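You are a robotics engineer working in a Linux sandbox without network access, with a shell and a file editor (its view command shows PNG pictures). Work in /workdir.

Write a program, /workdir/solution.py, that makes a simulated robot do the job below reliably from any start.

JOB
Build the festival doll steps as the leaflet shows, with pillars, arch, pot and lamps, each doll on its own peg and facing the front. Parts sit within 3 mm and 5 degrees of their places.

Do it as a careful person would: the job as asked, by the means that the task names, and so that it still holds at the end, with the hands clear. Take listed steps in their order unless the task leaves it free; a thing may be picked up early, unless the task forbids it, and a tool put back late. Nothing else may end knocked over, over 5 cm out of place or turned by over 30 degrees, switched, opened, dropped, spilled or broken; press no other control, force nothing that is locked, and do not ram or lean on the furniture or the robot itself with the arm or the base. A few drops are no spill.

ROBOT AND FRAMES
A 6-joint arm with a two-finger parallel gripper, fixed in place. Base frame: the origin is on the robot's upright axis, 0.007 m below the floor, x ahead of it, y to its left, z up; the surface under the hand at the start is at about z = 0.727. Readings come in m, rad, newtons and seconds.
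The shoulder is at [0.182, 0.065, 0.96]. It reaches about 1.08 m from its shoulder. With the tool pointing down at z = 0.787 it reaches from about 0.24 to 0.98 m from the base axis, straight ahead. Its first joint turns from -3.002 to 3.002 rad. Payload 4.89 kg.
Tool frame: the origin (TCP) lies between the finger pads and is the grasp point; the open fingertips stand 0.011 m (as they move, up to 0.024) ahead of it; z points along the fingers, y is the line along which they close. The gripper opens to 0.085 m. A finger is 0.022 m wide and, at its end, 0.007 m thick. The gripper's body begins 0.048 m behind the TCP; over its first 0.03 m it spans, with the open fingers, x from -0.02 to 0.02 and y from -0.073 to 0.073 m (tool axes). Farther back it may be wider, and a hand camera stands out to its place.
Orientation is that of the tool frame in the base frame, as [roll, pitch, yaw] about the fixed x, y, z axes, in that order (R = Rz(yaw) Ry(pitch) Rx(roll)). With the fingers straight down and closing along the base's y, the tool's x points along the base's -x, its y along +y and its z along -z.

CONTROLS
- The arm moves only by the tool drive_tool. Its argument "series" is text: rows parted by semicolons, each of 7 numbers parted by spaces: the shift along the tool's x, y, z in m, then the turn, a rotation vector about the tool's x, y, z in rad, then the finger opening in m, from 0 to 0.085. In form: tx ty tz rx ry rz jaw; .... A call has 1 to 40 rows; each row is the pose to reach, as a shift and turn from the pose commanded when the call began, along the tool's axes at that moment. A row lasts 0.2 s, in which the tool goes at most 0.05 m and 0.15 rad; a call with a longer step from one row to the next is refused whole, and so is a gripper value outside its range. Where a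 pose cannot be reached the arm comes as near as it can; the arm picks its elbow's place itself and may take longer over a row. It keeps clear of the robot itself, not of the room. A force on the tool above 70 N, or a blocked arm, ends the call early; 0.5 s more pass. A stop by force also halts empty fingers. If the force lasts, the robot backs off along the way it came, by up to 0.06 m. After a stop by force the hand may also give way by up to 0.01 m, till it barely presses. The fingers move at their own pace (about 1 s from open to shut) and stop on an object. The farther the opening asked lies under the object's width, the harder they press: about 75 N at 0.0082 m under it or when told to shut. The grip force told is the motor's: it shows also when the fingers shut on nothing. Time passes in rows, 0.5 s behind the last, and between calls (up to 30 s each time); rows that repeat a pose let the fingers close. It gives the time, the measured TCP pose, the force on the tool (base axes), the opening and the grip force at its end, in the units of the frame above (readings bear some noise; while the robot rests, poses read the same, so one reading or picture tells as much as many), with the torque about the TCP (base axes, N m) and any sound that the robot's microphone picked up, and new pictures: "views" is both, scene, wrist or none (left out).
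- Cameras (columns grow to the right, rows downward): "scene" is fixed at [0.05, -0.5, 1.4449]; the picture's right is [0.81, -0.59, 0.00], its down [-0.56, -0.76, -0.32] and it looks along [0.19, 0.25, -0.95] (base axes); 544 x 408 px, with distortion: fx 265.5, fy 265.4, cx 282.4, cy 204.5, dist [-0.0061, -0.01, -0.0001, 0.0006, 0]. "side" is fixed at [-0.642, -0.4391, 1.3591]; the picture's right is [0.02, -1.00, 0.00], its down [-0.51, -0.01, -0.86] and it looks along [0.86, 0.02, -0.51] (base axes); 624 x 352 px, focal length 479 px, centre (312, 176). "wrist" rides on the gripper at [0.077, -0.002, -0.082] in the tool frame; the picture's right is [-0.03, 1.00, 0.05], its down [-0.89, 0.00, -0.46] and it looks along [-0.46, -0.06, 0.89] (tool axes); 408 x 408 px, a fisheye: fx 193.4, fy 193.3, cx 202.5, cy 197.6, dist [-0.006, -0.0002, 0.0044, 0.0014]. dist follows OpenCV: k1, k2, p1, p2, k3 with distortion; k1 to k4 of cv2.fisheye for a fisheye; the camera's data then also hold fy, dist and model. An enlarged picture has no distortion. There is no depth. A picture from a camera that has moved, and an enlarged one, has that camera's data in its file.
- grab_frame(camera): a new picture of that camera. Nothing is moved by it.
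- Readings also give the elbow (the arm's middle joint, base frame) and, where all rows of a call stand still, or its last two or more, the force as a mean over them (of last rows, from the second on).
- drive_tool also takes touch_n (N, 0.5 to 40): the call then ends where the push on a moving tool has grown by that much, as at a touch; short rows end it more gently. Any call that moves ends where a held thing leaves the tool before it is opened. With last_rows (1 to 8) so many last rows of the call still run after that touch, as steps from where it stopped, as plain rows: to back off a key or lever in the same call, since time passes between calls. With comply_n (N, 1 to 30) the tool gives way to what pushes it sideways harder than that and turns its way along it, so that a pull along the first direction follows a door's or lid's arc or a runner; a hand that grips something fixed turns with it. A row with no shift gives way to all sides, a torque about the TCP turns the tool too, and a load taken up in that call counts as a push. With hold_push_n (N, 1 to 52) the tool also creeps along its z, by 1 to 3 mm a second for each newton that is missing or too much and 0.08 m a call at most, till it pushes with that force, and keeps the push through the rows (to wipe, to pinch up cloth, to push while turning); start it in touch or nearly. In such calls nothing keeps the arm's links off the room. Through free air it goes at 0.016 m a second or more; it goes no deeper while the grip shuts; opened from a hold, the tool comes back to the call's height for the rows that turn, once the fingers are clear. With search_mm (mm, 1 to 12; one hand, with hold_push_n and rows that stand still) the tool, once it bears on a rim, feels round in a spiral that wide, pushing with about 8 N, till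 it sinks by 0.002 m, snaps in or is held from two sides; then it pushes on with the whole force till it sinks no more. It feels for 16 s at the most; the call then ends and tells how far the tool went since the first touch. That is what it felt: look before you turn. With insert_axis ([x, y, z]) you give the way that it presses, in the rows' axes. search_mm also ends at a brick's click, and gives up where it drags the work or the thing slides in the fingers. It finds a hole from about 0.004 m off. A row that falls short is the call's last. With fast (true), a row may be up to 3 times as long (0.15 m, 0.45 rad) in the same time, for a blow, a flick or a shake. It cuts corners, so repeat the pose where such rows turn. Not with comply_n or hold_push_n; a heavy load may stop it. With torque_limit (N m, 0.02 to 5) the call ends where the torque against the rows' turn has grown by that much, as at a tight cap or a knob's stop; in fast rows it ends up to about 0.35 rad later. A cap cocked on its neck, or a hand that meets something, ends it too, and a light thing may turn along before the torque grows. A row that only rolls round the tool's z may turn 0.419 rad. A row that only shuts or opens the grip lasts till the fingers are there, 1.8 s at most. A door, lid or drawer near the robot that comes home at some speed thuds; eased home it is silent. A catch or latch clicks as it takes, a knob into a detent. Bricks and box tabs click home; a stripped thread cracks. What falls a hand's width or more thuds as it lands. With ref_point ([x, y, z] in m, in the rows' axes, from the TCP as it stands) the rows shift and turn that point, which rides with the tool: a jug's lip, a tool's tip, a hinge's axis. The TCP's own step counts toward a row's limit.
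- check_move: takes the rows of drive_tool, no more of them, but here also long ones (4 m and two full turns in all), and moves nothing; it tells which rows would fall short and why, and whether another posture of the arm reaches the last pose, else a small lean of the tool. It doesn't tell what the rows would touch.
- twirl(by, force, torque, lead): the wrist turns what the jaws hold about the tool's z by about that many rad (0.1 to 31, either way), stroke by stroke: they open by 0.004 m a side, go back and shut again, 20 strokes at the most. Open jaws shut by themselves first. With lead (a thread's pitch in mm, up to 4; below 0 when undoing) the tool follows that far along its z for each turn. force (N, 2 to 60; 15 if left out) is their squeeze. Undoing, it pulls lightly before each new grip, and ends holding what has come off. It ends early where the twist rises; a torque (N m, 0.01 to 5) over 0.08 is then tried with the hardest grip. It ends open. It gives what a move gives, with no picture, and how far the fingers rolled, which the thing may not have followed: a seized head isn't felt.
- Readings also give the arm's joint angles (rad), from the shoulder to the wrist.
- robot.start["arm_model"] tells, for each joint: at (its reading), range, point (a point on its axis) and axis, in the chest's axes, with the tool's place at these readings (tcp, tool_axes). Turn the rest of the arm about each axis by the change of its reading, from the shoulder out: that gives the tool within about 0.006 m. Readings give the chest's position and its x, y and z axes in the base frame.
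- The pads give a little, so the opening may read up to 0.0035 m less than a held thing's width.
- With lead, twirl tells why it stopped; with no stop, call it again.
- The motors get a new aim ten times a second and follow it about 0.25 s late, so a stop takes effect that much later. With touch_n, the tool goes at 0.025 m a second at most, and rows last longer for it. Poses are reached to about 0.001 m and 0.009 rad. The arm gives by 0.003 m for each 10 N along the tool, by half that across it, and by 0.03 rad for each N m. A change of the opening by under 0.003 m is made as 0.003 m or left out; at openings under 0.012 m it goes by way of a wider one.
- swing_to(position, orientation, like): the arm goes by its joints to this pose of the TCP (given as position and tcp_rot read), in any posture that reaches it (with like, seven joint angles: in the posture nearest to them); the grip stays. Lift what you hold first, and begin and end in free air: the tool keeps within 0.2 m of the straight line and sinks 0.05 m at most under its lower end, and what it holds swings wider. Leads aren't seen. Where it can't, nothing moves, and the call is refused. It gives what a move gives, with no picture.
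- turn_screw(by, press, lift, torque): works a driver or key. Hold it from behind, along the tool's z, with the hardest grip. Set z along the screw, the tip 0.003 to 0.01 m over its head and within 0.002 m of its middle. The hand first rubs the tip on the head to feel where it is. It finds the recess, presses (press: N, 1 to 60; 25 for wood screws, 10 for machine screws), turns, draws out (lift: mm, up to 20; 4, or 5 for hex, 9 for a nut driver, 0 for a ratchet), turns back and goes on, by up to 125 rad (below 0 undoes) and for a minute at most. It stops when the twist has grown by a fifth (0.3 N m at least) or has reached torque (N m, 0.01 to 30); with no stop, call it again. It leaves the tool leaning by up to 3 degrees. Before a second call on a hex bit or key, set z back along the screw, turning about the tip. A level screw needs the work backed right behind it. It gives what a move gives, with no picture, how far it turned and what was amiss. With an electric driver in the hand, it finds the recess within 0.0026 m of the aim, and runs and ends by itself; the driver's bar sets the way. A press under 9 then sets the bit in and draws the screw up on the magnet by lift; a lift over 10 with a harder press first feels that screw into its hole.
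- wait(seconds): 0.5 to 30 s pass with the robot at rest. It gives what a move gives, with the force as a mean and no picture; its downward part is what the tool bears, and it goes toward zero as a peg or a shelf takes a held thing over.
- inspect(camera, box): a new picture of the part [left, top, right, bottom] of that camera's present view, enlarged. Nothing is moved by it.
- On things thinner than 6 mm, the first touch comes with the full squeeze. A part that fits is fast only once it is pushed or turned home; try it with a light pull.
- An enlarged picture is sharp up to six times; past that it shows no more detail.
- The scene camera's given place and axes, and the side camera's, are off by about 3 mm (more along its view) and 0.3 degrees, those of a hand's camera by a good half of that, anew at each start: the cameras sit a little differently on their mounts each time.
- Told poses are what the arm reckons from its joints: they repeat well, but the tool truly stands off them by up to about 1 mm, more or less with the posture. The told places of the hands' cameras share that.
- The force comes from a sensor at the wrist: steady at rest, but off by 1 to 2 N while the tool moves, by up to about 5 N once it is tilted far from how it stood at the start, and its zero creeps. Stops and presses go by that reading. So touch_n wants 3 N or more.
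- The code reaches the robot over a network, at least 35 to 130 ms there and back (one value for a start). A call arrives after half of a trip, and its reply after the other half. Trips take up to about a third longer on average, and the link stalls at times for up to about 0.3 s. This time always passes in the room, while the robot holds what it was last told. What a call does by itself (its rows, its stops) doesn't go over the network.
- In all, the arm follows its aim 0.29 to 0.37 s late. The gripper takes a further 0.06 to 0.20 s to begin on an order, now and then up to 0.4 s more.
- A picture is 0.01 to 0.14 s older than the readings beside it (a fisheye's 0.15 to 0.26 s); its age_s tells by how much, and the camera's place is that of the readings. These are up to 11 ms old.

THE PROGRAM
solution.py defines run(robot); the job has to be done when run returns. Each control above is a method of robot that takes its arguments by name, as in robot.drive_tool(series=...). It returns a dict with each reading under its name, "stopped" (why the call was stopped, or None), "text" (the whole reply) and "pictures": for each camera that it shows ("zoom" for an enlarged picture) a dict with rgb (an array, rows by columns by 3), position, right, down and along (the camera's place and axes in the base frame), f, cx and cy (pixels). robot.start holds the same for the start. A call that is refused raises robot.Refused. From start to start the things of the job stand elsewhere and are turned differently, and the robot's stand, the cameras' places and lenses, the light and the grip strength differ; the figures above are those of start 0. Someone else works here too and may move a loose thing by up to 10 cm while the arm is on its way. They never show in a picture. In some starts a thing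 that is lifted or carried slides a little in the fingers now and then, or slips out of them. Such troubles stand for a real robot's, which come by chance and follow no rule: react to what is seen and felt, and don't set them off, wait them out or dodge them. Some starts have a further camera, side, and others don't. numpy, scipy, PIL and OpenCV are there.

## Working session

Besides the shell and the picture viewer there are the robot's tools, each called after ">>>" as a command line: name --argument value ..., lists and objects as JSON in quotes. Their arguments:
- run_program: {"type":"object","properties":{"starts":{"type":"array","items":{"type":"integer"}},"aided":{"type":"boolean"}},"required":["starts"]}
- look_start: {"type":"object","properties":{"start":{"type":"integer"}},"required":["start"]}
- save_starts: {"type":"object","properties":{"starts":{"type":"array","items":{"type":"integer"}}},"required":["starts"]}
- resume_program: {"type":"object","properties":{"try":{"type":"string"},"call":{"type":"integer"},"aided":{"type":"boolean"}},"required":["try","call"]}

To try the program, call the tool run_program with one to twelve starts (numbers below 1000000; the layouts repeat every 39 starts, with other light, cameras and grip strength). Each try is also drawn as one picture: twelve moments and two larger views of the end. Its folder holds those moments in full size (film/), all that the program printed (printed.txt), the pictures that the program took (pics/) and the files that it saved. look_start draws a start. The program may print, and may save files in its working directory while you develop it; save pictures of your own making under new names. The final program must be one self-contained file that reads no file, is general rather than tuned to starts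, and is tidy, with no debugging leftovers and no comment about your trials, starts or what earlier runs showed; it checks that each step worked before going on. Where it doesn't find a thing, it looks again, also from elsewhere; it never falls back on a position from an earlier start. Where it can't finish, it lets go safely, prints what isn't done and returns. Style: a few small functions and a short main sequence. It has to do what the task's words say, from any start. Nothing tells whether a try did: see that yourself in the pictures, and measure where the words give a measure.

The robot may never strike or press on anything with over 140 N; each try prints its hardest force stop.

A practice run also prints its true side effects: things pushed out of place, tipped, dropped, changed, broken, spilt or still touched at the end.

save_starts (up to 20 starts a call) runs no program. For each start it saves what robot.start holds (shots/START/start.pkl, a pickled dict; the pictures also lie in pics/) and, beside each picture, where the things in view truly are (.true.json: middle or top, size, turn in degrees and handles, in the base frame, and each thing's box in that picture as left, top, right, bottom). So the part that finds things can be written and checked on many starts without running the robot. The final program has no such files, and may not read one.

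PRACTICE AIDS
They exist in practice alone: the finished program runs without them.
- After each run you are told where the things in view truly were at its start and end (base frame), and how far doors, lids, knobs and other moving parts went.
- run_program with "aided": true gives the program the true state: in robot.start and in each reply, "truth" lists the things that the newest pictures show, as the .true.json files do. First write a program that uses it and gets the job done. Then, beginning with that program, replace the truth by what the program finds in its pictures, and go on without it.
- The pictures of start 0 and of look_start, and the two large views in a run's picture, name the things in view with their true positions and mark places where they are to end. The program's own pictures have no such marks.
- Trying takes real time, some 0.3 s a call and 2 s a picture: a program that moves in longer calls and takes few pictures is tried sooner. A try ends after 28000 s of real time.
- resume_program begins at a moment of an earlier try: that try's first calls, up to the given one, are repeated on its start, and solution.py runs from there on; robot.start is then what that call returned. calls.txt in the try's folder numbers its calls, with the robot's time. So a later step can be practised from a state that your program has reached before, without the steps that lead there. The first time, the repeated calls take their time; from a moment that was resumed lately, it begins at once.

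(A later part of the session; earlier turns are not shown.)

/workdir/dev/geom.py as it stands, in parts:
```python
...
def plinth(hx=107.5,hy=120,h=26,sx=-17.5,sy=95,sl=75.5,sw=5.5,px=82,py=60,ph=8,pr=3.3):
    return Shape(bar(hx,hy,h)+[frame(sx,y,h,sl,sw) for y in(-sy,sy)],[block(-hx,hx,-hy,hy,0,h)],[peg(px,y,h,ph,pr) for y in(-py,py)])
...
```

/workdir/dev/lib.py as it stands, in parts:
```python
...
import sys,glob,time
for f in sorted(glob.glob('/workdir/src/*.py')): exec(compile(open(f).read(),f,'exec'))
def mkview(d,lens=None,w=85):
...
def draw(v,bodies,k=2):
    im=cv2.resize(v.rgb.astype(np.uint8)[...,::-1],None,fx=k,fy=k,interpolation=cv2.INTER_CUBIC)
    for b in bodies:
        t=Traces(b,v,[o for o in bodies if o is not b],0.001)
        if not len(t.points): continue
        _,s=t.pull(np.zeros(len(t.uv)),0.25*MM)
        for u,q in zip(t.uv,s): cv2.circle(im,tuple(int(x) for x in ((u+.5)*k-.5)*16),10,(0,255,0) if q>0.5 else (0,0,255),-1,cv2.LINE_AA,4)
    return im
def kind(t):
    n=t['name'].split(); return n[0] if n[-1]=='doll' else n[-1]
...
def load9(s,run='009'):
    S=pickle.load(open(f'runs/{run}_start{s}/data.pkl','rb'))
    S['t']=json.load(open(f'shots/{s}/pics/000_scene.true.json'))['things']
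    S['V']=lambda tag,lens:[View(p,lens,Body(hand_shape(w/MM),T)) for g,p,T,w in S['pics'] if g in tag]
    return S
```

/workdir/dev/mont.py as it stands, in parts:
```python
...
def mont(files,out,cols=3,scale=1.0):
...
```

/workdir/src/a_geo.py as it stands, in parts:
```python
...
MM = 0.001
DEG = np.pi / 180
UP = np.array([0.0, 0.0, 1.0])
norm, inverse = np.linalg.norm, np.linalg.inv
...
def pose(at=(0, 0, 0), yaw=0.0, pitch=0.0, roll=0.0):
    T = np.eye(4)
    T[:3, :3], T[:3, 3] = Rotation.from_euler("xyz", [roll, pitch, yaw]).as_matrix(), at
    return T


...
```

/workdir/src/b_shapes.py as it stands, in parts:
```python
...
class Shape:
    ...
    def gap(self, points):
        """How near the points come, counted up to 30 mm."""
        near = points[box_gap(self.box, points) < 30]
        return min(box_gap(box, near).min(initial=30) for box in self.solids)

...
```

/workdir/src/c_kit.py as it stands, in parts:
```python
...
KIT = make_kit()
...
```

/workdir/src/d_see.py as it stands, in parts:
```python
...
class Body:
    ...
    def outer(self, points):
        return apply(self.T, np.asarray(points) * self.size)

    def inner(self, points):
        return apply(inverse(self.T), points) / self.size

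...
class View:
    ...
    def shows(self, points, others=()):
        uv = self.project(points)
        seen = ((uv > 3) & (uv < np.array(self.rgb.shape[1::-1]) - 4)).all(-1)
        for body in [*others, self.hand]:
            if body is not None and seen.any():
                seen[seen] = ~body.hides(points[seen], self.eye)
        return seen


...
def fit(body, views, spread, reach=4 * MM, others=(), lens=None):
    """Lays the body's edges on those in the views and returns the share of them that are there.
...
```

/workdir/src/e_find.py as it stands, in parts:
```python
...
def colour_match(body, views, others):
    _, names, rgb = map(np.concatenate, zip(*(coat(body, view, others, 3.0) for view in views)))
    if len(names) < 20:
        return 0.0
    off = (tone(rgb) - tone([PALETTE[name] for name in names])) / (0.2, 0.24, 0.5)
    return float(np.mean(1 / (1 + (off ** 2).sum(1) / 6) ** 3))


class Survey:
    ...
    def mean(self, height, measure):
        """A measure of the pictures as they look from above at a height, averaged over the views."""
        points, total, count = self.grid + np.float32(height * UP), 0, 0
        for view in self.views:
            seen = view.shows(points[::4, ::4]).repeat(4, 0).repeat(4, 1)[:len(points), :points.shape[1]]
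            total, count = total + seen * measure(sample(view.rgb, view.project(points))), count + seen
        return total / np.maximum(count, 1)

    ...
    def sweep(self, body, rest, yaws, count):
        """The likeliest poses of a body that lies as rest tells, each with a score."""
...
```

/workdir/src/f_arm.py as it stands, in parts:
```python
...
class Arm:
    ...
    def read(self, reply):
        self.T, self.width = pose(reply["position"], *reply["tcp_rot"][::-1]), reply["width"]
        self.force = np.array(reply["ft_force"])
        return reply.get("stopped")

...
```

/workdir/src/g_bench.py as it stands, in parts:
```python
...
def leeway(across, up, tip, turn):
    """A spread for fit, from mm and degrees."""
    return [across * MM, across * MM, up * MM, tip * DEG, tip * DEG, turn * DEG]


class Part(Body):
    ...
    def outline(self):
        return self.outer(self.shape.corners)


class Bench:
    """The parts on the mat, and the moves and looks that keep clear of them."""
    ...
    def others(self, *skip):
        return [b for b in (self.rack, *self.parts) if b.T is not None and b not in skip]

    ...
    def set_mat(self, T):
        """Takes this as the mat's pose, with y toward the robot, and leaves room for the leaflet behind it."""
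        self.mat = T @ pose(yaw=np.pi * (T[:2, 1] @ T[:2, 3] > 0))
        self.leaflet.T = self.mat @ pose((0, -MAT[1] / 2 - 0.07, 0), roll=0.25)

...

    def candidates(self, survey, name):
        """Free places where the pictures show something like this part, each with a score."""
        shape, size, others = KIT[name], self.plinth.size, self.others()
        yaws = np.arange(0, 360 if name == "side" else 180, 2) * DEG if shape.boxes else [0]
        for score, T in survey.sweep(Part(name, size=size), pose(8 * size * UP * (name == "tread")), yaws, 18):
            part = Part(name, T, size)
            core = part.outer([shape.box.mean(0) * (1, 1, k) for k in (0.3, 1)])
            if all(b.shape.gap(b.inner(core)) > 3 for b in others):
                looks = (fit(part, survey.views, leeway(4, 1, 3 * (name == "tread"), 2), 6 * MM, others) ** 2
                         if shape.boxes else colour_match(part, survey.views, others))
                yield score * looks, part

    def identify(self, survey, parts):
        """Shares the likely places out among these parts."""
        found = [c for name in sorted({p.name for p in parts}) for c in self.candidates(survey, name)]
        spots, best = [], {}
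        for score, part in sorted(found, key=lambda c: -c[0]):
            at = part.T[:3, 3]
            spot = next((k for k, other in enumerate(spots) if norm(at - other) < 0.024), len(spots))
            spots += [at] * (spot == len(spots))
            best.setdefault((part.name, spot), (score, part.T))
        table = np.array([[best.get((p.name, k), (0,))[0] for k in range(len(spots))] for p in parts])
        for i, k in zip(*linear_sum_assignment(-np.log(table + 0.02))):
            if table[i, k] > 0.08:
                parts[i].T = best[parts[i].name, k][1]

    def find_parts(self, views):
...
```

>>> run_program --starts '[0,3,9,17,31,19]' --aided true

```text
start 0: the program ran to its end; ended at 57 s after 42 calls; force stops 0; side effects: none; picture: runs/012_start0/film.png
truly, at the start (base frame, m): doll steps plinth middle [0.28, -0.407, 0.748], turned -137.0 degrees; white stepped side middle [0.415, -0.337, 0.805], turned 41.0 degrees; white stepped side middle [0.45, -0.307, 0.805], turned 41.0 degrees; red tread middle [-0.026, -0.464, 0.751], turned 34.0 degrees; red tread middle [0.045, -0.508, 0.751], turned 38.0 degrees; red tread middle [0.062, -0.572, 0.751], turned 38.0 degrees; gold pillar middle [0.325, -0.237, 0.781], turned -53.0 degrees; gold pillar middle [0.346, -0.172, 0.781], turned 162.0 degrees; green arch middle [0.15, -0.618, 0.757], turned -160.0 degrees; white doll middle [0.502, -0.132, 0.758], turned 115.0 degrees; orange doll middle [0.529, -0.169, 0.761], turned -24.0 degrees; purple doll middle [0.557, -0.283, 0.758], turned -154.0 degrees; blue doll middle [0.337, -0.134, 0.763], turned 67.0 degrees; pink doll middle [0.389, -0.081, 0.762], turned 27.0 degrees; yellow doll middle [0.526, -0.216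, 0.763], turned 94.0 degrees; red doll middle [0.525, -0.329, 0.767], turned -129.0 degrees
truly, at the end (base frame, m): doll steps plinth middle [0.28, -0.407, 0.748], turned -137.0 degrees; white stepped side middle [0.415, -0.337, 0.805], turned 41.0 degrees; white stepped side middle [0.45, -0.307, 0.805], turned 41.0 degrees; red tread middle [-0.026, -0.464, 0.751], turned 34.0 degrees; red tread middle [0.045, -0.508, 0.751], turned 38.0 degrees; red tread middle [0.062, -0.572, 0.751], turned 38.0 degrees; gold pillar middle [0.325, -0.237, 0.781], turned -53.0 degrees; gold pillar middle [0.346, -0.172, 0.781], turned 162.0 degrees; green arch middle [0.15, -0.618, 0.757], turned -160.0 degrees; white doll middle [0.502, -0.132, 0.758], turned 115.0 degrees; orange doll middle [0.529, -0.169, 0.761], turned -24.0 degrees; blue doll middle [0.337, -0.134, 0.763], turned 67.0 degrees; pink doll middle [0.389, -0.081, 0.762], turned 27.0 degrees; yellow doll middle [0.526, -0.216, 0.763], turned 94.0 degrees; red doll middle [0.525, -0.329, 0.767], turned -129.0 degrees; silver toy pot middle [0.477, -0.237, 0.764], turned 64.0 degrees

start 3: the program ran to its end; ended at 56 s after 42 calls; force stops 0; side effects: none; picture: runs/012_start3/film.png
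truly, at the start (base frame, m): doll steps plinth middle [0.37, -0.258, 0.739], turned -126.0 degrees; white stepped side middle [0.501, -0.158, 0.8], turned 48.0 degrees; white stepped side middle [0.535, -0.121, 0.8], turned 48.0 degrees; red tread middle [0.07, -0.344, 0.743], turned 51.0 degrees; red tread middle [0.094, -0.416, 0.743], turned 53.0 degrees; red tread middle [0.175, -0.462, 0.743], turned 60.0 degrees; gold pillar middle [0.367, -0.061, 0.774], turned -69.0 degrees; gold pillar middle [0.392, -0.004, 0.774], turned 61.0 degrees; green arch middle [0.248, -0.512, 0.749], turned 69.0 degrees; white doll middle [0.539, -0.069, 0.75], turned 136.0 degrees; orange doll middle [0.491, 0.119, 0.753], turned 35.0 degrees; purple doll middle [0.667, -0.058, 0.75], turned -73.0 degrees; blue doll middle [0.428, 0.037, 0.755], turned -96.0 degrees; pink doll middle [0.614, 0.042, 0.754], turned 95.0 degrees; yellow doll middle [0.625, -0.105, 0.755], turned 110.0 degrees; red doll middle [0.567, -0.015, 0.759], turned 159.0 degrees
truly, at the end (base frame, m): doll steps plinth middle [0.37, -0.258, 0.739], turned -126.0 degrees; white stepped side middle [0.501, -0.158, 0.8], turned 48.0 degrees; white stepped side middle [0.535, -0.121, 0.8], turned 48.0 degrees; red tread middle [0.07, -0.344, 0.743], turned 51.0 degrees; red tread middle [0.094, -0.416, 0.743], turned 53.0 degrees; red tread middle [0.175, -0.462, 0.743], turned 60.0 degrees; gold pillar middle [0.367, -0.061, 0.774], turned -69.0 degrees; gold pillar middle [0.392, -0.004, 0.774], turned 61.0 degrees; green arch middle [0.248, -0.512, 0.749], turned 69.0 degrees; white doll middle [0.539, -0.069, 0.75], turned 136.0 degrees; orange doll middle [0.491, 0.119, 0.753], turned 35.0 degrees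; purple doll middle [0.667, -0.058, 0.75], turned -73.0 degrees; blue doll middle [0.428, 0.037, 0.755], turned -96.0 degrees; pink doll middle [0.614, 0.042, 0.754], turned 95.0 degrees; yellow doll middle [0.625, -0.105, 0.755], turned 110.0 degrees; red doll middle [0.567, -0.015, 0.759], turned 159.0 degrees

start 9: the program ran to its end; ended at 59 s after 42 calls; force stops 0; side effects: none; picture: runs/012_start9/film.png
truly, at the start (base frame, m): doll steps plinth middle [0.435, -0.338, 0.733], turned -135.0 degrees; white stepped side middle [0.58, -0.268, 0.791], turned 43.0 degrees; white stepped side middle [0.614, -0.236, 0.791], turned 43.0 degrees; red tread middle [0.118, -0.451, 0.736], turned 46.0 degrees; red tread middle [0.217, -0.455, 0.736], turned 49.0 degrees; red tread middle [0.241, -0.533, 0.736], turned 39.0 degrees; gold pillar middle [0.477, -0.172, 0.766], turned 35.0 degrees; gold pillar middle [0.487, -0.116, 0.766], turned -126.0 degrees; green arch middle [0.322, -0.572, 0.742], turned 61.0 degrees; white doll middle [0.6, 0.02, 0.744], turned 152.0 degrees; orange doll middle [0.53, -0.021, 0.746], turned 121.0 degrees; purple doll middle [0.723, -0.178, 0.744], turned 88.0 degrees; blue doll middle [0.606, -0.174, 0.748], turned 72.0 degrees; pink doll middle [0.681, -0.213, 0.747], turned -157.0 degrees; yellow doll middle [0.593, -0.063, 0.748], turned -117.0 degrees; red doll middle [0.682, -0.147, 0.752], turned 163.0 degrees
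truly, at the end (base frame, m): doll steps plinth middle [0.435, -0.338, 0.733], turned -135.0 degrees; white stepped side middle [0.58, -0.268, 0.791], turned 43.0 degrees; white stepped side middle [0.614, -0.236, 0.791], turned 43.0 degrees; red tread middle [0.118, -0.451, 0.736], turned 46.0 degrees; red tread middle [0.217, -0.455, 0.736], turned 49.0 degrees; red tread middle [0.241, -0.533, 0.736], turned 39.0 degrees; gold pillar middle [0.477, -0.172, 0.766], turned 35.0 degrees; gold pillar middle [0.487, -0.116, 0.766], turned -126.0 degrees; green arch middle [0.322, -0.572, 0.742], turned 61.0 degrees; white doll middle [0.6, 0.02, 0.744], turned 152.0 degrees; orange doll middle [0.53, -0.021, 0.746], turned 121.0 degrees; purple doll middle [0.723, -0.178, 0.744], turned 88.0 degrees; blue doll middle [0.606, -0.174, 0.748], turned 72.0 degrees; pink doll middle [0.681, -0.213, 0.747], turned -157.0 degrees; yellow doll middle [0.593, -0.063, 0.748], turned -117.0 degrees; red doll middle [0.682, -0.147, 0.752], turned 163.0 degrees

start 17: the program ran to its end; ended at 57 s after 42 calls; force stops 0; side effects: none; picture: runs/012_start17/film.png
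truly, at the start (base frame, m): doll steps plinth middle [0.37, -0.313, 0.734], turned -134.0 degrees; white stepped side middle [0.532, -0.253, 0.792], turned 42.0 degrees; white stepped side middle [0.567, -0.222, 0.792], turned 42.0 degrees; red tread middle [0.042, -0.43, 0.737], turned -149.0 degrees; red tread middle [0.156, -0.438, 0.737], turned 41.0 degrees; red tread middle [0.194, -0.495, 0.737], turned 42.0 degrees; gold pillar middle [0.406, -0.136, 0.767], turned 7.0 degrees; gold pillar middle [0.454, -0.103, 0.767], turned 2.0 degrees; green arch middle [0.179, -0.589, 0.743], turned -161.0 degrees; white doll middle [0.566, 0.0, 0.744], turned -99.0 degrees; orange doll middle [0.519, -0.018, 0.747], turned -140.0 degrees; purple doll middle [0.647, -0.087, 0.744], turned 157.0 degrees; blue doll middle [0.632, -0.22, 0.749], turned -22.0 degrees; pink doll middle [0.561, -0.163, 0.748], turned 43.0 degrees; yellow doll middle [0.48, -0.025, 0.749], turned 151.0 degrees; red doll middle [0.607, -0.114, 0.753], turned -67.0 degrees
truly, at the end (base frame, m): doll steps plinth middle [0.37, -0.313, 0.734], turned -134.0 degrees; white stepped side middle [0.532, -0.253, 0.792], turned 42.0 degrees; white stepped side middle [0.567, -0.222, 0.792], turned 42.0 degrees; red tread middle [0.042, -0.43, 0.737], turned -149.0 degrees; red tread middle [0.156, -0.438, 0.737], turned 41.0 degrees; red tread middle [0.194, -0.495, 0.737], turned 42.0 degrees; gold pillar middle [0.406, -0.136, 0.767], turned 7.0 degrees; gold pillar middle [0.454, -0.103, 0.767], turned 2.0 degrees; green arch middle [0.179, -0.589, 0.743], turned -161.0 degrees; white doll middle [0.566, 0.0, 0.744], turned -99.0 degrees; orange doll middle [0.519, -0.018, 0.747], turned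 -140.0 degrees; purple doll middle [0.647, -0.087, 0.744], turned 157.0 degrees; blue doll middle [0.632, -0.22, 0.749], turned -22.0 degrees; pink doll middle [0.561, -0.163, 0.748], turned 43.0 degrees; yellow doll middle [0.48, -0.025, 0.749], turned 151.0 degrees; red doll middle [0.607, -0.114, 0.753], turned -67.0 degrees

start 31: the program ran to its end; ended at 59 s after 42 calls; force stops 0; side effects: none; picture: runs/012_start31/film.png
truly, at the start (base frame, m): doll steps plinth middle [0.428, -0.087, 0.739], turned -90.0 degrees; white stepped side middle [0.506, 0.066, 0.799], turned 84.0 degrees; white stepped side middle [0.51, 0.114, 0.799], turned 84.0 degrees; red tread middle [0.266, -0.325, 0.743], turned 82.0 degrees; red tread middle [0.342, -0.329, 0.743], turned 87.0 degrees; red tread middle [0.418, -0.347, 0.743], turned 84.0 degrees; gold pillar middle [0.34, 0.085, 0.773], turned -57.0 degrees; gold pillar middle [0.325, 0.118, 0.773], turned 91.0 degrees; green arch middle [0.5, -0.38, 0.749], turned -78.0 degrees; white doll middle [0.421, 0.271, 0.75], turned 64.0 degrees; orange doll middle [0.501, 0.28, 0.753], turned 147.0 degrees; purple doll middle [0.571, 0.229, 0.75], turned 24.0 degrees; blue doll middle [0.492, 0.239, 0.755], turned -67.0 degrees; pink doll middle [0.551, 0.185, 0.754], turned 110.0 degrees; yellow doll middle [0.324, 0.226, 0.755], turned -16.0 degrees; red doll middle [0.316, 0.183, 0.759], turned 9.0 degrees
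truly, at the end (base frame, m): doll steps plinth middle [0.428, -0.087, 0.739], turned -90.0 degrees; white stepped side middle [0.506, 0.066, 0.799], turned 84.0 degrees; white stepped side middle [0.51, 0.114, 0.799], turned 84.0 degrees; red tread middle [0.266, -0.325, 0.743], turned 82.0 degrees; red tread middle [0.342, -0.329, 0.743], turned 87.0 degrees; red tread middle [0.418, -0.347, 0.743], turned 84.0 degrees; gold pillar middle [0.34, 0.085, 0.773], turned -57.0 degrees; gold pillar middle [0.325, 0.118, 0.773], turned 91.0 degrees; green arch middle [0.5, -0.38, 0.749], turned -78.0 degrees; white doll middle [0.421, 0.271, 0.75], turned 64.0 degrees; orange doll middle [0.501, 0.28, 0.753], turned 147.0 degrees; purple doll middle [0.571, 0.229, 0.75], turned 24.0 degrees; blue doll middle [0.492, 0.239, 0.755], turned -67.0 degrees; pink doll middle [0.551, 0.185, 0.754], turned 110.0 degrees; yellow doll middle [0.324, 0.226, 0.755], turned -16.0 degrees; red doll middle [0.316, 0.183, 0.759], turned 9.0 degrees

start 19: the program ran to its end; ended at 57 s after 42 calls; force stops 0; side effects: none; picture: runs/012_start19/film.png
truly, at the start (base frame, m): doll steps plinth middle [0.299, -0.315, 0.739], turned -148.0 degrees; white stepped side middle [0.457, -0.202, 0.8], turned 49.0 degrees; white stepped side middle [0.489, -0.165, 0.8], turned 49.0 degrees; red tread middle [0.022, -0.4, 0.743], turned 46.0 degrees; red tread middle [0.086, -0.448, 0.743], turned 46.0 degrees; red tread middle [0.125, -0.518, 0.743], turned 45.0 degrees; gold pillar middle [0.329, -0.118, 0.774], turned -107.0 degrees; gold pillar middle [0.327, -0.056, 0.774], turned -137.0 degrees; green arch middle [0.212, -0.568, 0.749], turned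 -147.0 degrees; white doll middle [0.58, -0.031, 0.751], turned 69.0 degrees; orange doll middle [0.385, 0.002, 0.754], turned -128.0 degrees; purple doll middle [0.521, 0.032, 0.751], turned -68.0 degrees; blue doll middle [0.48, 0.006, 0.756], turned -147.0 degrees; pink doll middle [0.415, 0.06, 0.755], turned -143.0 degrees; yellow doll middle [0.485, -0.08, 0.756], turned 106.0 degrees; red doll middle [0.441, 0.092, 0.76], turned -31.0 degrees
truly, at the end (base frame, m): doll steps plinth middle [0.299, -0.315, 0.739], turned -148.0 degrees; white stepped side middle [0.457, -0.202, 0.8], turned 49.0 degrees; white stepped side middle [0.489, -0.165, 0.8], turned 49.0 degrees; red tread middle [0.022, -0.4, 0.743], turned 46.0 degrees; red tread middle [0.086, -0.448, 0.743], turned 46.0 degrees; red tread middle [0.125, -0.518, 0.743], turned 45.0 degrees; gold pillar middle [0.329, -0.118, 0.774], turned -107.0 degrees; gold pillar middle [0.327, -0.056, 0.774], turned -137.0 degrees; green arch middle [0.212, -0.568, 0.749], turned -147.0 degrees; white doll middle [0.58, -0.031, 0.751], turned 69.0 degrees; orange doll middle [0.385, 0.002, 0.754], turned -128.0 degrees; purple doll middle [0.521, 0.032, 0.751], turned -68.0 degrees; blue doll middle [0.48, 0.006, 0.756], turned -147.0 degrees; pink doll middle [0.415, 0.06, 0.755], turned -143.0 degrees; yellow doll middle [0.485, -0.08, 0.756], turned 106.0 degrees; red doll middle [0.441, 0.092, 0.76], turned -31.0 degrees
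```

```bash
cd /workdir && cat >> dev/lib.py <<'EOF'
class R: pass
def bench9(s,run='012'):
    S=load9(s,run); r=R(); r.start=S['start']; b=Bench(r); b.arm.lens[:]=S['lens']; b.plinth.T=S['P']; b.set_mat(S['mat2'])
    for p in b.parts: p.size=S['size']
    return S,b
EOF
cat > dev/t3.py <<'EOF'
from dev.lib import *
import dev.lib as L
np.set_printoptions(precision=2,suppress=True,linewidth=200)
lsa=L.linear_sum_assignment
def spy(C):
    r,c=lsa(C); base=C[r,c].sum(); out=[]
    for i,k in zip(r,c):
        D=C.copy(); D[(C==C[i]).all(1),k]=99; a,b=lsa(D); out.append('%.2f/%.1f'%(np.exp(-C[i,k])-.02,D[a,b].sum()-base))
    print(*out,end=' | '); return r,c
L.linear_sum_assignment=spy
for s in (0,3,9,17,31,19):
    S,b=bench9(s); vs=S['V'](('survey',),b.arm.lens); t0=time.time()
    b.find_parts(vs)
    print('\n',s,'%.1fs'%(time.time()-t0),[(kind(t),round(e)) for t in S['t'] if (e:=min([norm(p.T[:2,3]-t['centre'][:2])*1000 for p in b.parts if p.name==kind(t) and p.T is not None],default=999))>2.5], (inverse(b.rack.T)@b.mat)[:2,3])
    if s==0: mont([draw(v,b.others(),1) for v in vs],'v/a.png',4)
print([p.name for p in b.parts[7:]])
EOF
python3 -m dev.t3
```

```text
0.28/1.5 0.23/1.3 | 0.51/1.1 0.50/1.1 0.47/1.1 | 0.42/1.9 | 0.35/1.8 0.34/1.8 0.36/1.3 0.36/1.1 0.26/1.0 0.14/1.2 0.10/1.0 0.15/0.6 0.28/1.1 0.23/1.0 0.28/1.0 0.40/1.2 0.25/1.2 | 
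 0 17.8s [] [-0.06 -0.19]
0.25/1.0 0.25/1.0 | 0.49/1.3 0.49/1.3 0.39/1.0 | 0.44/1.5 | 0.34/1.9 0.33/1.9 0.25/1.3 0.26/1.5 0.27/1.0 0.26/1.5 0.13/1.2 0.22/1.3 0.22/1.3 0.28/1.0 0.30/1.0 0.29/1.2 0.20/1.2 | 
 3 17.6s [] [-0.07 -0.2 ]
0.26/1.6 0.26/1.6 | 0.60/1.2 0.49/1.0 0.40/0.8 | 0.41/1.9 | 0.36/1.8 0.38/1.8 0.34/1.6 0.27/1.4 0.23/0.9 0.25/1.8 0.19/1.6 0.26/1.8 0.27/1.4 0.25/1.2 0.24/1.2 0.35/1.3 0.22/1.2 | 
 9 16.4s [('orange', 3), ('blue', 3), ('pink', 3)] [-0.06 -0.2 ]
0.21/1.5 0.19/1.4 | 0.48/1.2 0.36/1.0 0.22/0.5 | 0.31/1.3 | 0.35/1.9 0.34/1.9 0.32/1.8 0.30/1.7 0.20/0.8 0.23/1.4 0.20/1.6 0.28/1.5 0.23/1.5 0.22/1.2 0.25/1.2 0.28/1.0 0.26/1.3 | 
 17 16.6s [] [-0.07 -0.19]
0.23/1.3 0.22/1.3 | 0.60/1.3 0.49/1.1 0.44/1.0 | 0.43/1.8 | 0.35/1.8 0.32/1.7 0.36/1.5 0.32/1.1 0.20/0.8 0.15/1.1 0.19/1.2 0.31/1.0 0.22/1.1 0.30/0.9 0.27/0.9 0.41/1.1 0.23/1.2 | 
 31 15.8s [] [-0.07 -0.19]
0.26/1.7 0.24/1.7 | 0.48/1.2 0.48/1.2 0.45/1.1 | 0.33/1.6 | 0.35/1.2 0.40/1.3 0.32/1.4 0.21/1.3 0.27/1.0 0.16/1.4 0.28/1.4 0.20/0.8 0.31/1.3 0.28/0.8 0.30/0.8 0.44/1.2 0.22/1.0 | 
 19 17.3s [('blue', 5)] [-0.07 -0.2 ]
['pillar', 'pillar', 'lamp', 'lamp', 'pot', 'red', 'green', 'blue', 'yellow', 'pink', 'orange', 'white', 'purple']
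```

View /workdir/v/a.png

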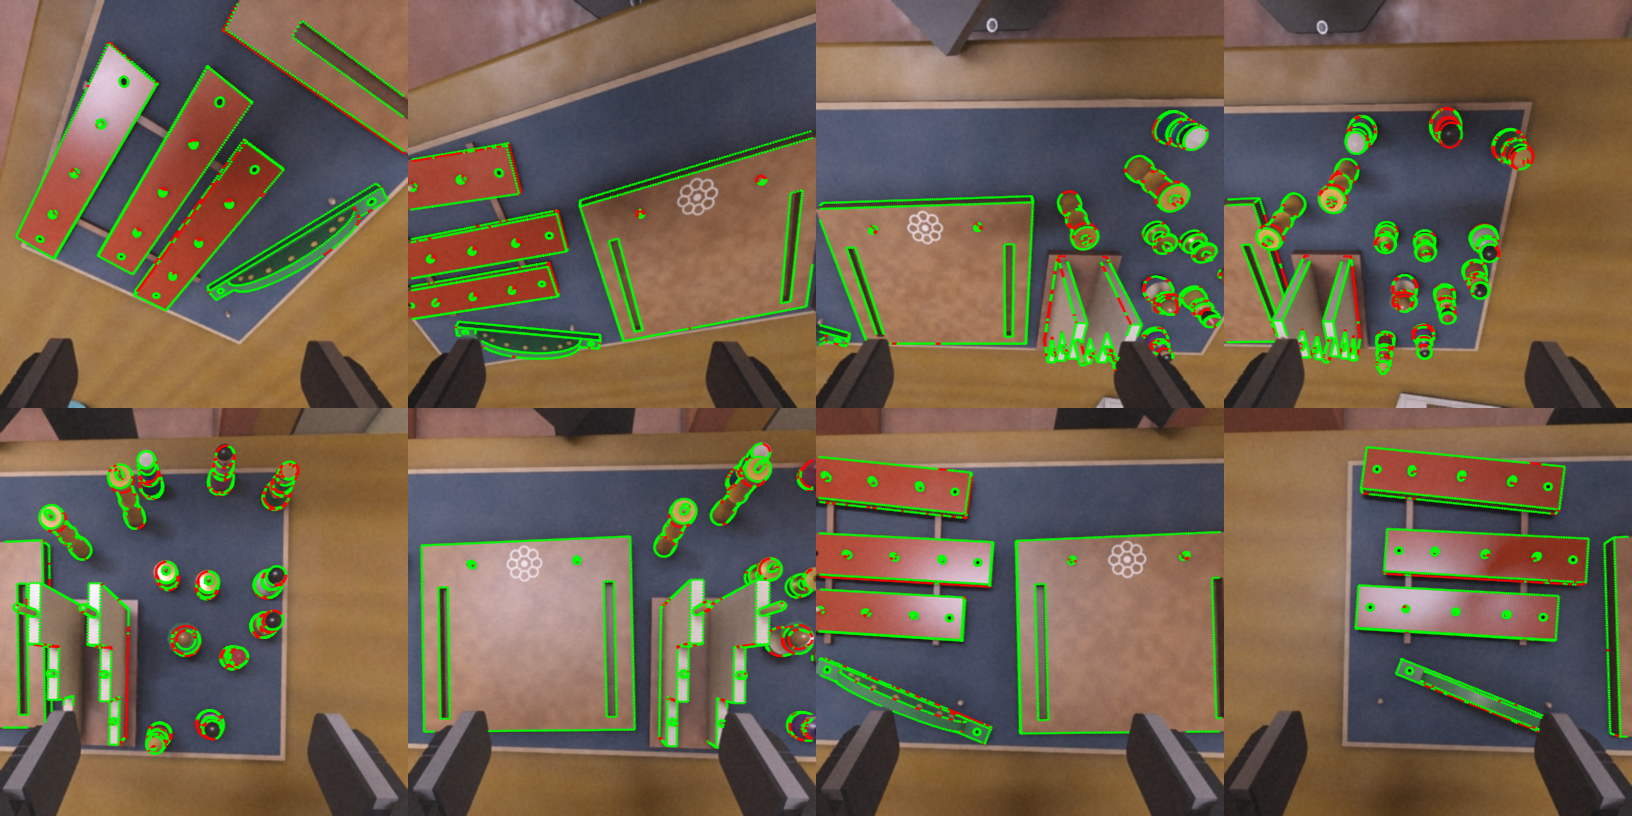

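```bash
cd /workdir && cat > dev/ed.py <<'EOF'
def sub(f,a,b):
    f='/workdir/src/'+f+'.py' if '/' not in f else f
    s=open(f).read(); assert s.count(a)==1,(f,a,s.count(a)); open(f,'w').write(s.replace(a,b,1))
def span(f,a,b,new):
    f='/workdir/src/'+f+'.py' if '/' not in f else f
    s=open(f).read(); i=s.index(a); j=s.index(b,i) if b else len(s); open(f,'w').write(s[:i]+new+s[j:])
EOF
python3 - <<'EOF'
from dev.ed import *
span('g_bench','    def candidates(','    def identify(','''    def candidates(self, survey, name):
        """Free places where the pictures show something like this part, each with a score."""
        shape, size, others = KIT[name], self.plinth.size, self.others()
        yaws, count = (np.arange(0, 360 if name == "side" else 180, 2) * DEG, 6) if shape.boxes else ([0], 20)
        for _, T in survey.sweep(Part(name, size=size), pose(8 * size * UP * (name == "tread")), yaws, count):
            part = Part(name, T, size)
            views = [view for view in survey.views if view.shows(part.outline()).any()]
            core = part.outer([shape.box.mean(0) * (1, 1, k) for k in (0.3, 1)])
            taken = any(b.shape.gap(b.inner(core)) < 3 for b in others)
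            if not taken and (shape.boxes or colour_match(part, views, others) > 0.15):
                quality = fit(part, views, leeway(4, 1, 3 * (name == "tread"), 2), 6 * MM, others)
                yield quality * (quality if shape.boxes else colour_match(part, views, others)), part

''')
sub('d_see','''        for body in [*others, self.hand]:
            if body is not None and seen.any():
''','''        for body in [*others, self.hand]:
            if body is not None and seen.any():
''')
EOF
python3 -m dev.t3; python3 -m cProfile -s cumtime -m dev.t3 | sed -n '14,42p' | cut -c1-130
```

```text
0.59/1.4 0.55/1.3 | 0.72/0.9 0.69/0.9 0.65/0.8 | 0.76/1.7 | 0.53/1.6 0.49/1.6 0.48/1.4 0.45/1.2 0.34/0.8 0.28/1.2 0.26/1.1 0.35/1.4 0.44/1.2 0.45/1.0 0.47/1.0 0.60/1.0 0.40/1.1 | 
 0 20.4s [] [-0.06 -0.19]
0.58/1.0 0.58/1.0 | 0.74/0.9 0.68/0.8 0.61/0.7 | 0.84/1.5 | 0.44/1.8 0.43/1.8 0.33/1.7 0.30/1.6 0.27/0.5 0.36/1.8 0.21/1.1 0.41/1.5 0.37/1.7 0.42/1.1 0.48/1.2 0.56/1.3 0.32/1.1 | 
 3 19.4s [] [-0.07 -0.2 ]
0.61/1.5 0.59/1.5 | 0.72/0.9 0.83/1.0 0.68/0.8 | 0.75/1.8 | 0.53/1.9 0.53/1.8 0.44/1.6 0.38/1.3 0.27/0.8 0.37/2.0 0.30/1.7 0.55/2.1 0.36/1.3 0.43/1.3 0.45/1.3 0.58/1.3 0.43/1.3 | 
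 9 19.2s [] [-0.06 -0.2 ]
0.48/1.6 0.45/1.5 | 0.67/1.2 0.52/1.0 0.28/0.4 | 0.69/1.4 | 0.48/2.0 0.48/2.0 0.42/1.6 0.36/1.5 0.28/0.8 0.31/1.6 0.28/1.8 0.42/1.7 0.36/1.5 0.44/1.3 0.37/1.2 0.47/1.1 0.42/1.4 | 
 17 19.5s [('tread', 114)] [-0.07 -0.19]
0.57/2.0 0.53/1.9 | 0.79/0.9 0.70/0.8 0.63/0.7 | 0.78/2.2 | 0.45/2.0 0.45/2.0 0.46/1.7 0.42/1.4 0.31/1.0 0.27/1.7 0.31/1.6 0.39/1.5 0.33/1.4 0.49/1.0 0.37/1.0 0.56/1.4 0.36/1.1 | 
 31 18.1s [] [-0.07 -0.19]
0.62/1.8 0.56/1.7 | 0.69/0.9 0.62/0.8 0.67/0.9 | 0.69/1.5 | 0.47/1.5 0.52/1.6 0.38/1.7 0.34/1.6 0.33/1.0 0.34/1.5 0.37/1.5 0.44/1.7 0.45/1.6 0.51/1.0 0.49/1.0 0.67/1.3 0.38/1.1 | 
 19 19.9s [] [-0.07 -0.2 ]
['pillar', 'pillar', 'lamp', 'lamp', 'pot', 'red', 'green', 'blue', 'yellow', 'pink', 'orange', 'white', 'purple']
         24019888 function calls (24003316 primitive calls) in 136.893 seconds

   Ordered by: cumulative time

   ncalls  tottime  percall  cumtime  percall filename:lineno(function)
    538/1    0.005    0.000  136.894  136.894 {built-in method builtins.exec}
        1    0.000    0.000  136.894  136.894 <string>:1(<module>)
        1    0.000    0.000  136.894  136.894 <frozen runpy>:206(run_module)
        1    0.000    0.000  136.893  136.893 <frozen runpy>:65(_run_code)
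        1    0.029    0.029  136.893  136.893 t3.py:1(<module>)
        6    0.001    0.000  135.132   22.522 g_bench.py:134(find_parts)
       24    0.007    0.000  135.087    5.629 g_bench.py:120(identify)
      798    0.070    0.000  135.045    0.169 g_bench.py:107(candidates)
       84    7.015    0.084   86.739    1.033 e_find.py:67(sweep)
    14543    0.138    0.000   41.892    0.003 e_find.py:56(field)
      125    1.547    0.012   41.449    0.332 e_find.py:48(mean)
    16894    0.115    0.000   33.708    0.002 _backend.py:18(__ua_function__)
      714    0.742    0.001   33.641    0.047 d_see.py:96(fit)
    16894    0.186    0.000   33.467    0.002 _basic_backend.py:52(_execute_nD)
    16894    0.175    0.000   33.237    0.002 basic.py:126(c2cn)
    16894   31.830    0.002   31.830    0.002 {built-in method scipy.fft._pocketfft.pypocketfft.c2c}
    14668    0.031    0.000   29.291    0.002 _basic_backend.py:126(fft2)
    14668    0.054    0.000   29.259    0.002 _basic_backend.py:113(fftn)
     7863    0.446    0.000   28.648    0.004 d_see.py:72(__init__)
     9837    0.036    0.000   28.049    0.003 d_see.py:117(<genexpr>)
    26207    1.303    0.000   26.001    0.001 d_see.py:38(shows)
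  1967189   25.961    0.000   25.961    0.000 {method 'reduce' of 'numpy.ufunc' objects}
   137128    1.038    0.000   25.021    0.000 b_shapes.py:108(hides)
   123261    0.169    0.000   23.029    0.000 d_see.py:15(hides)
```

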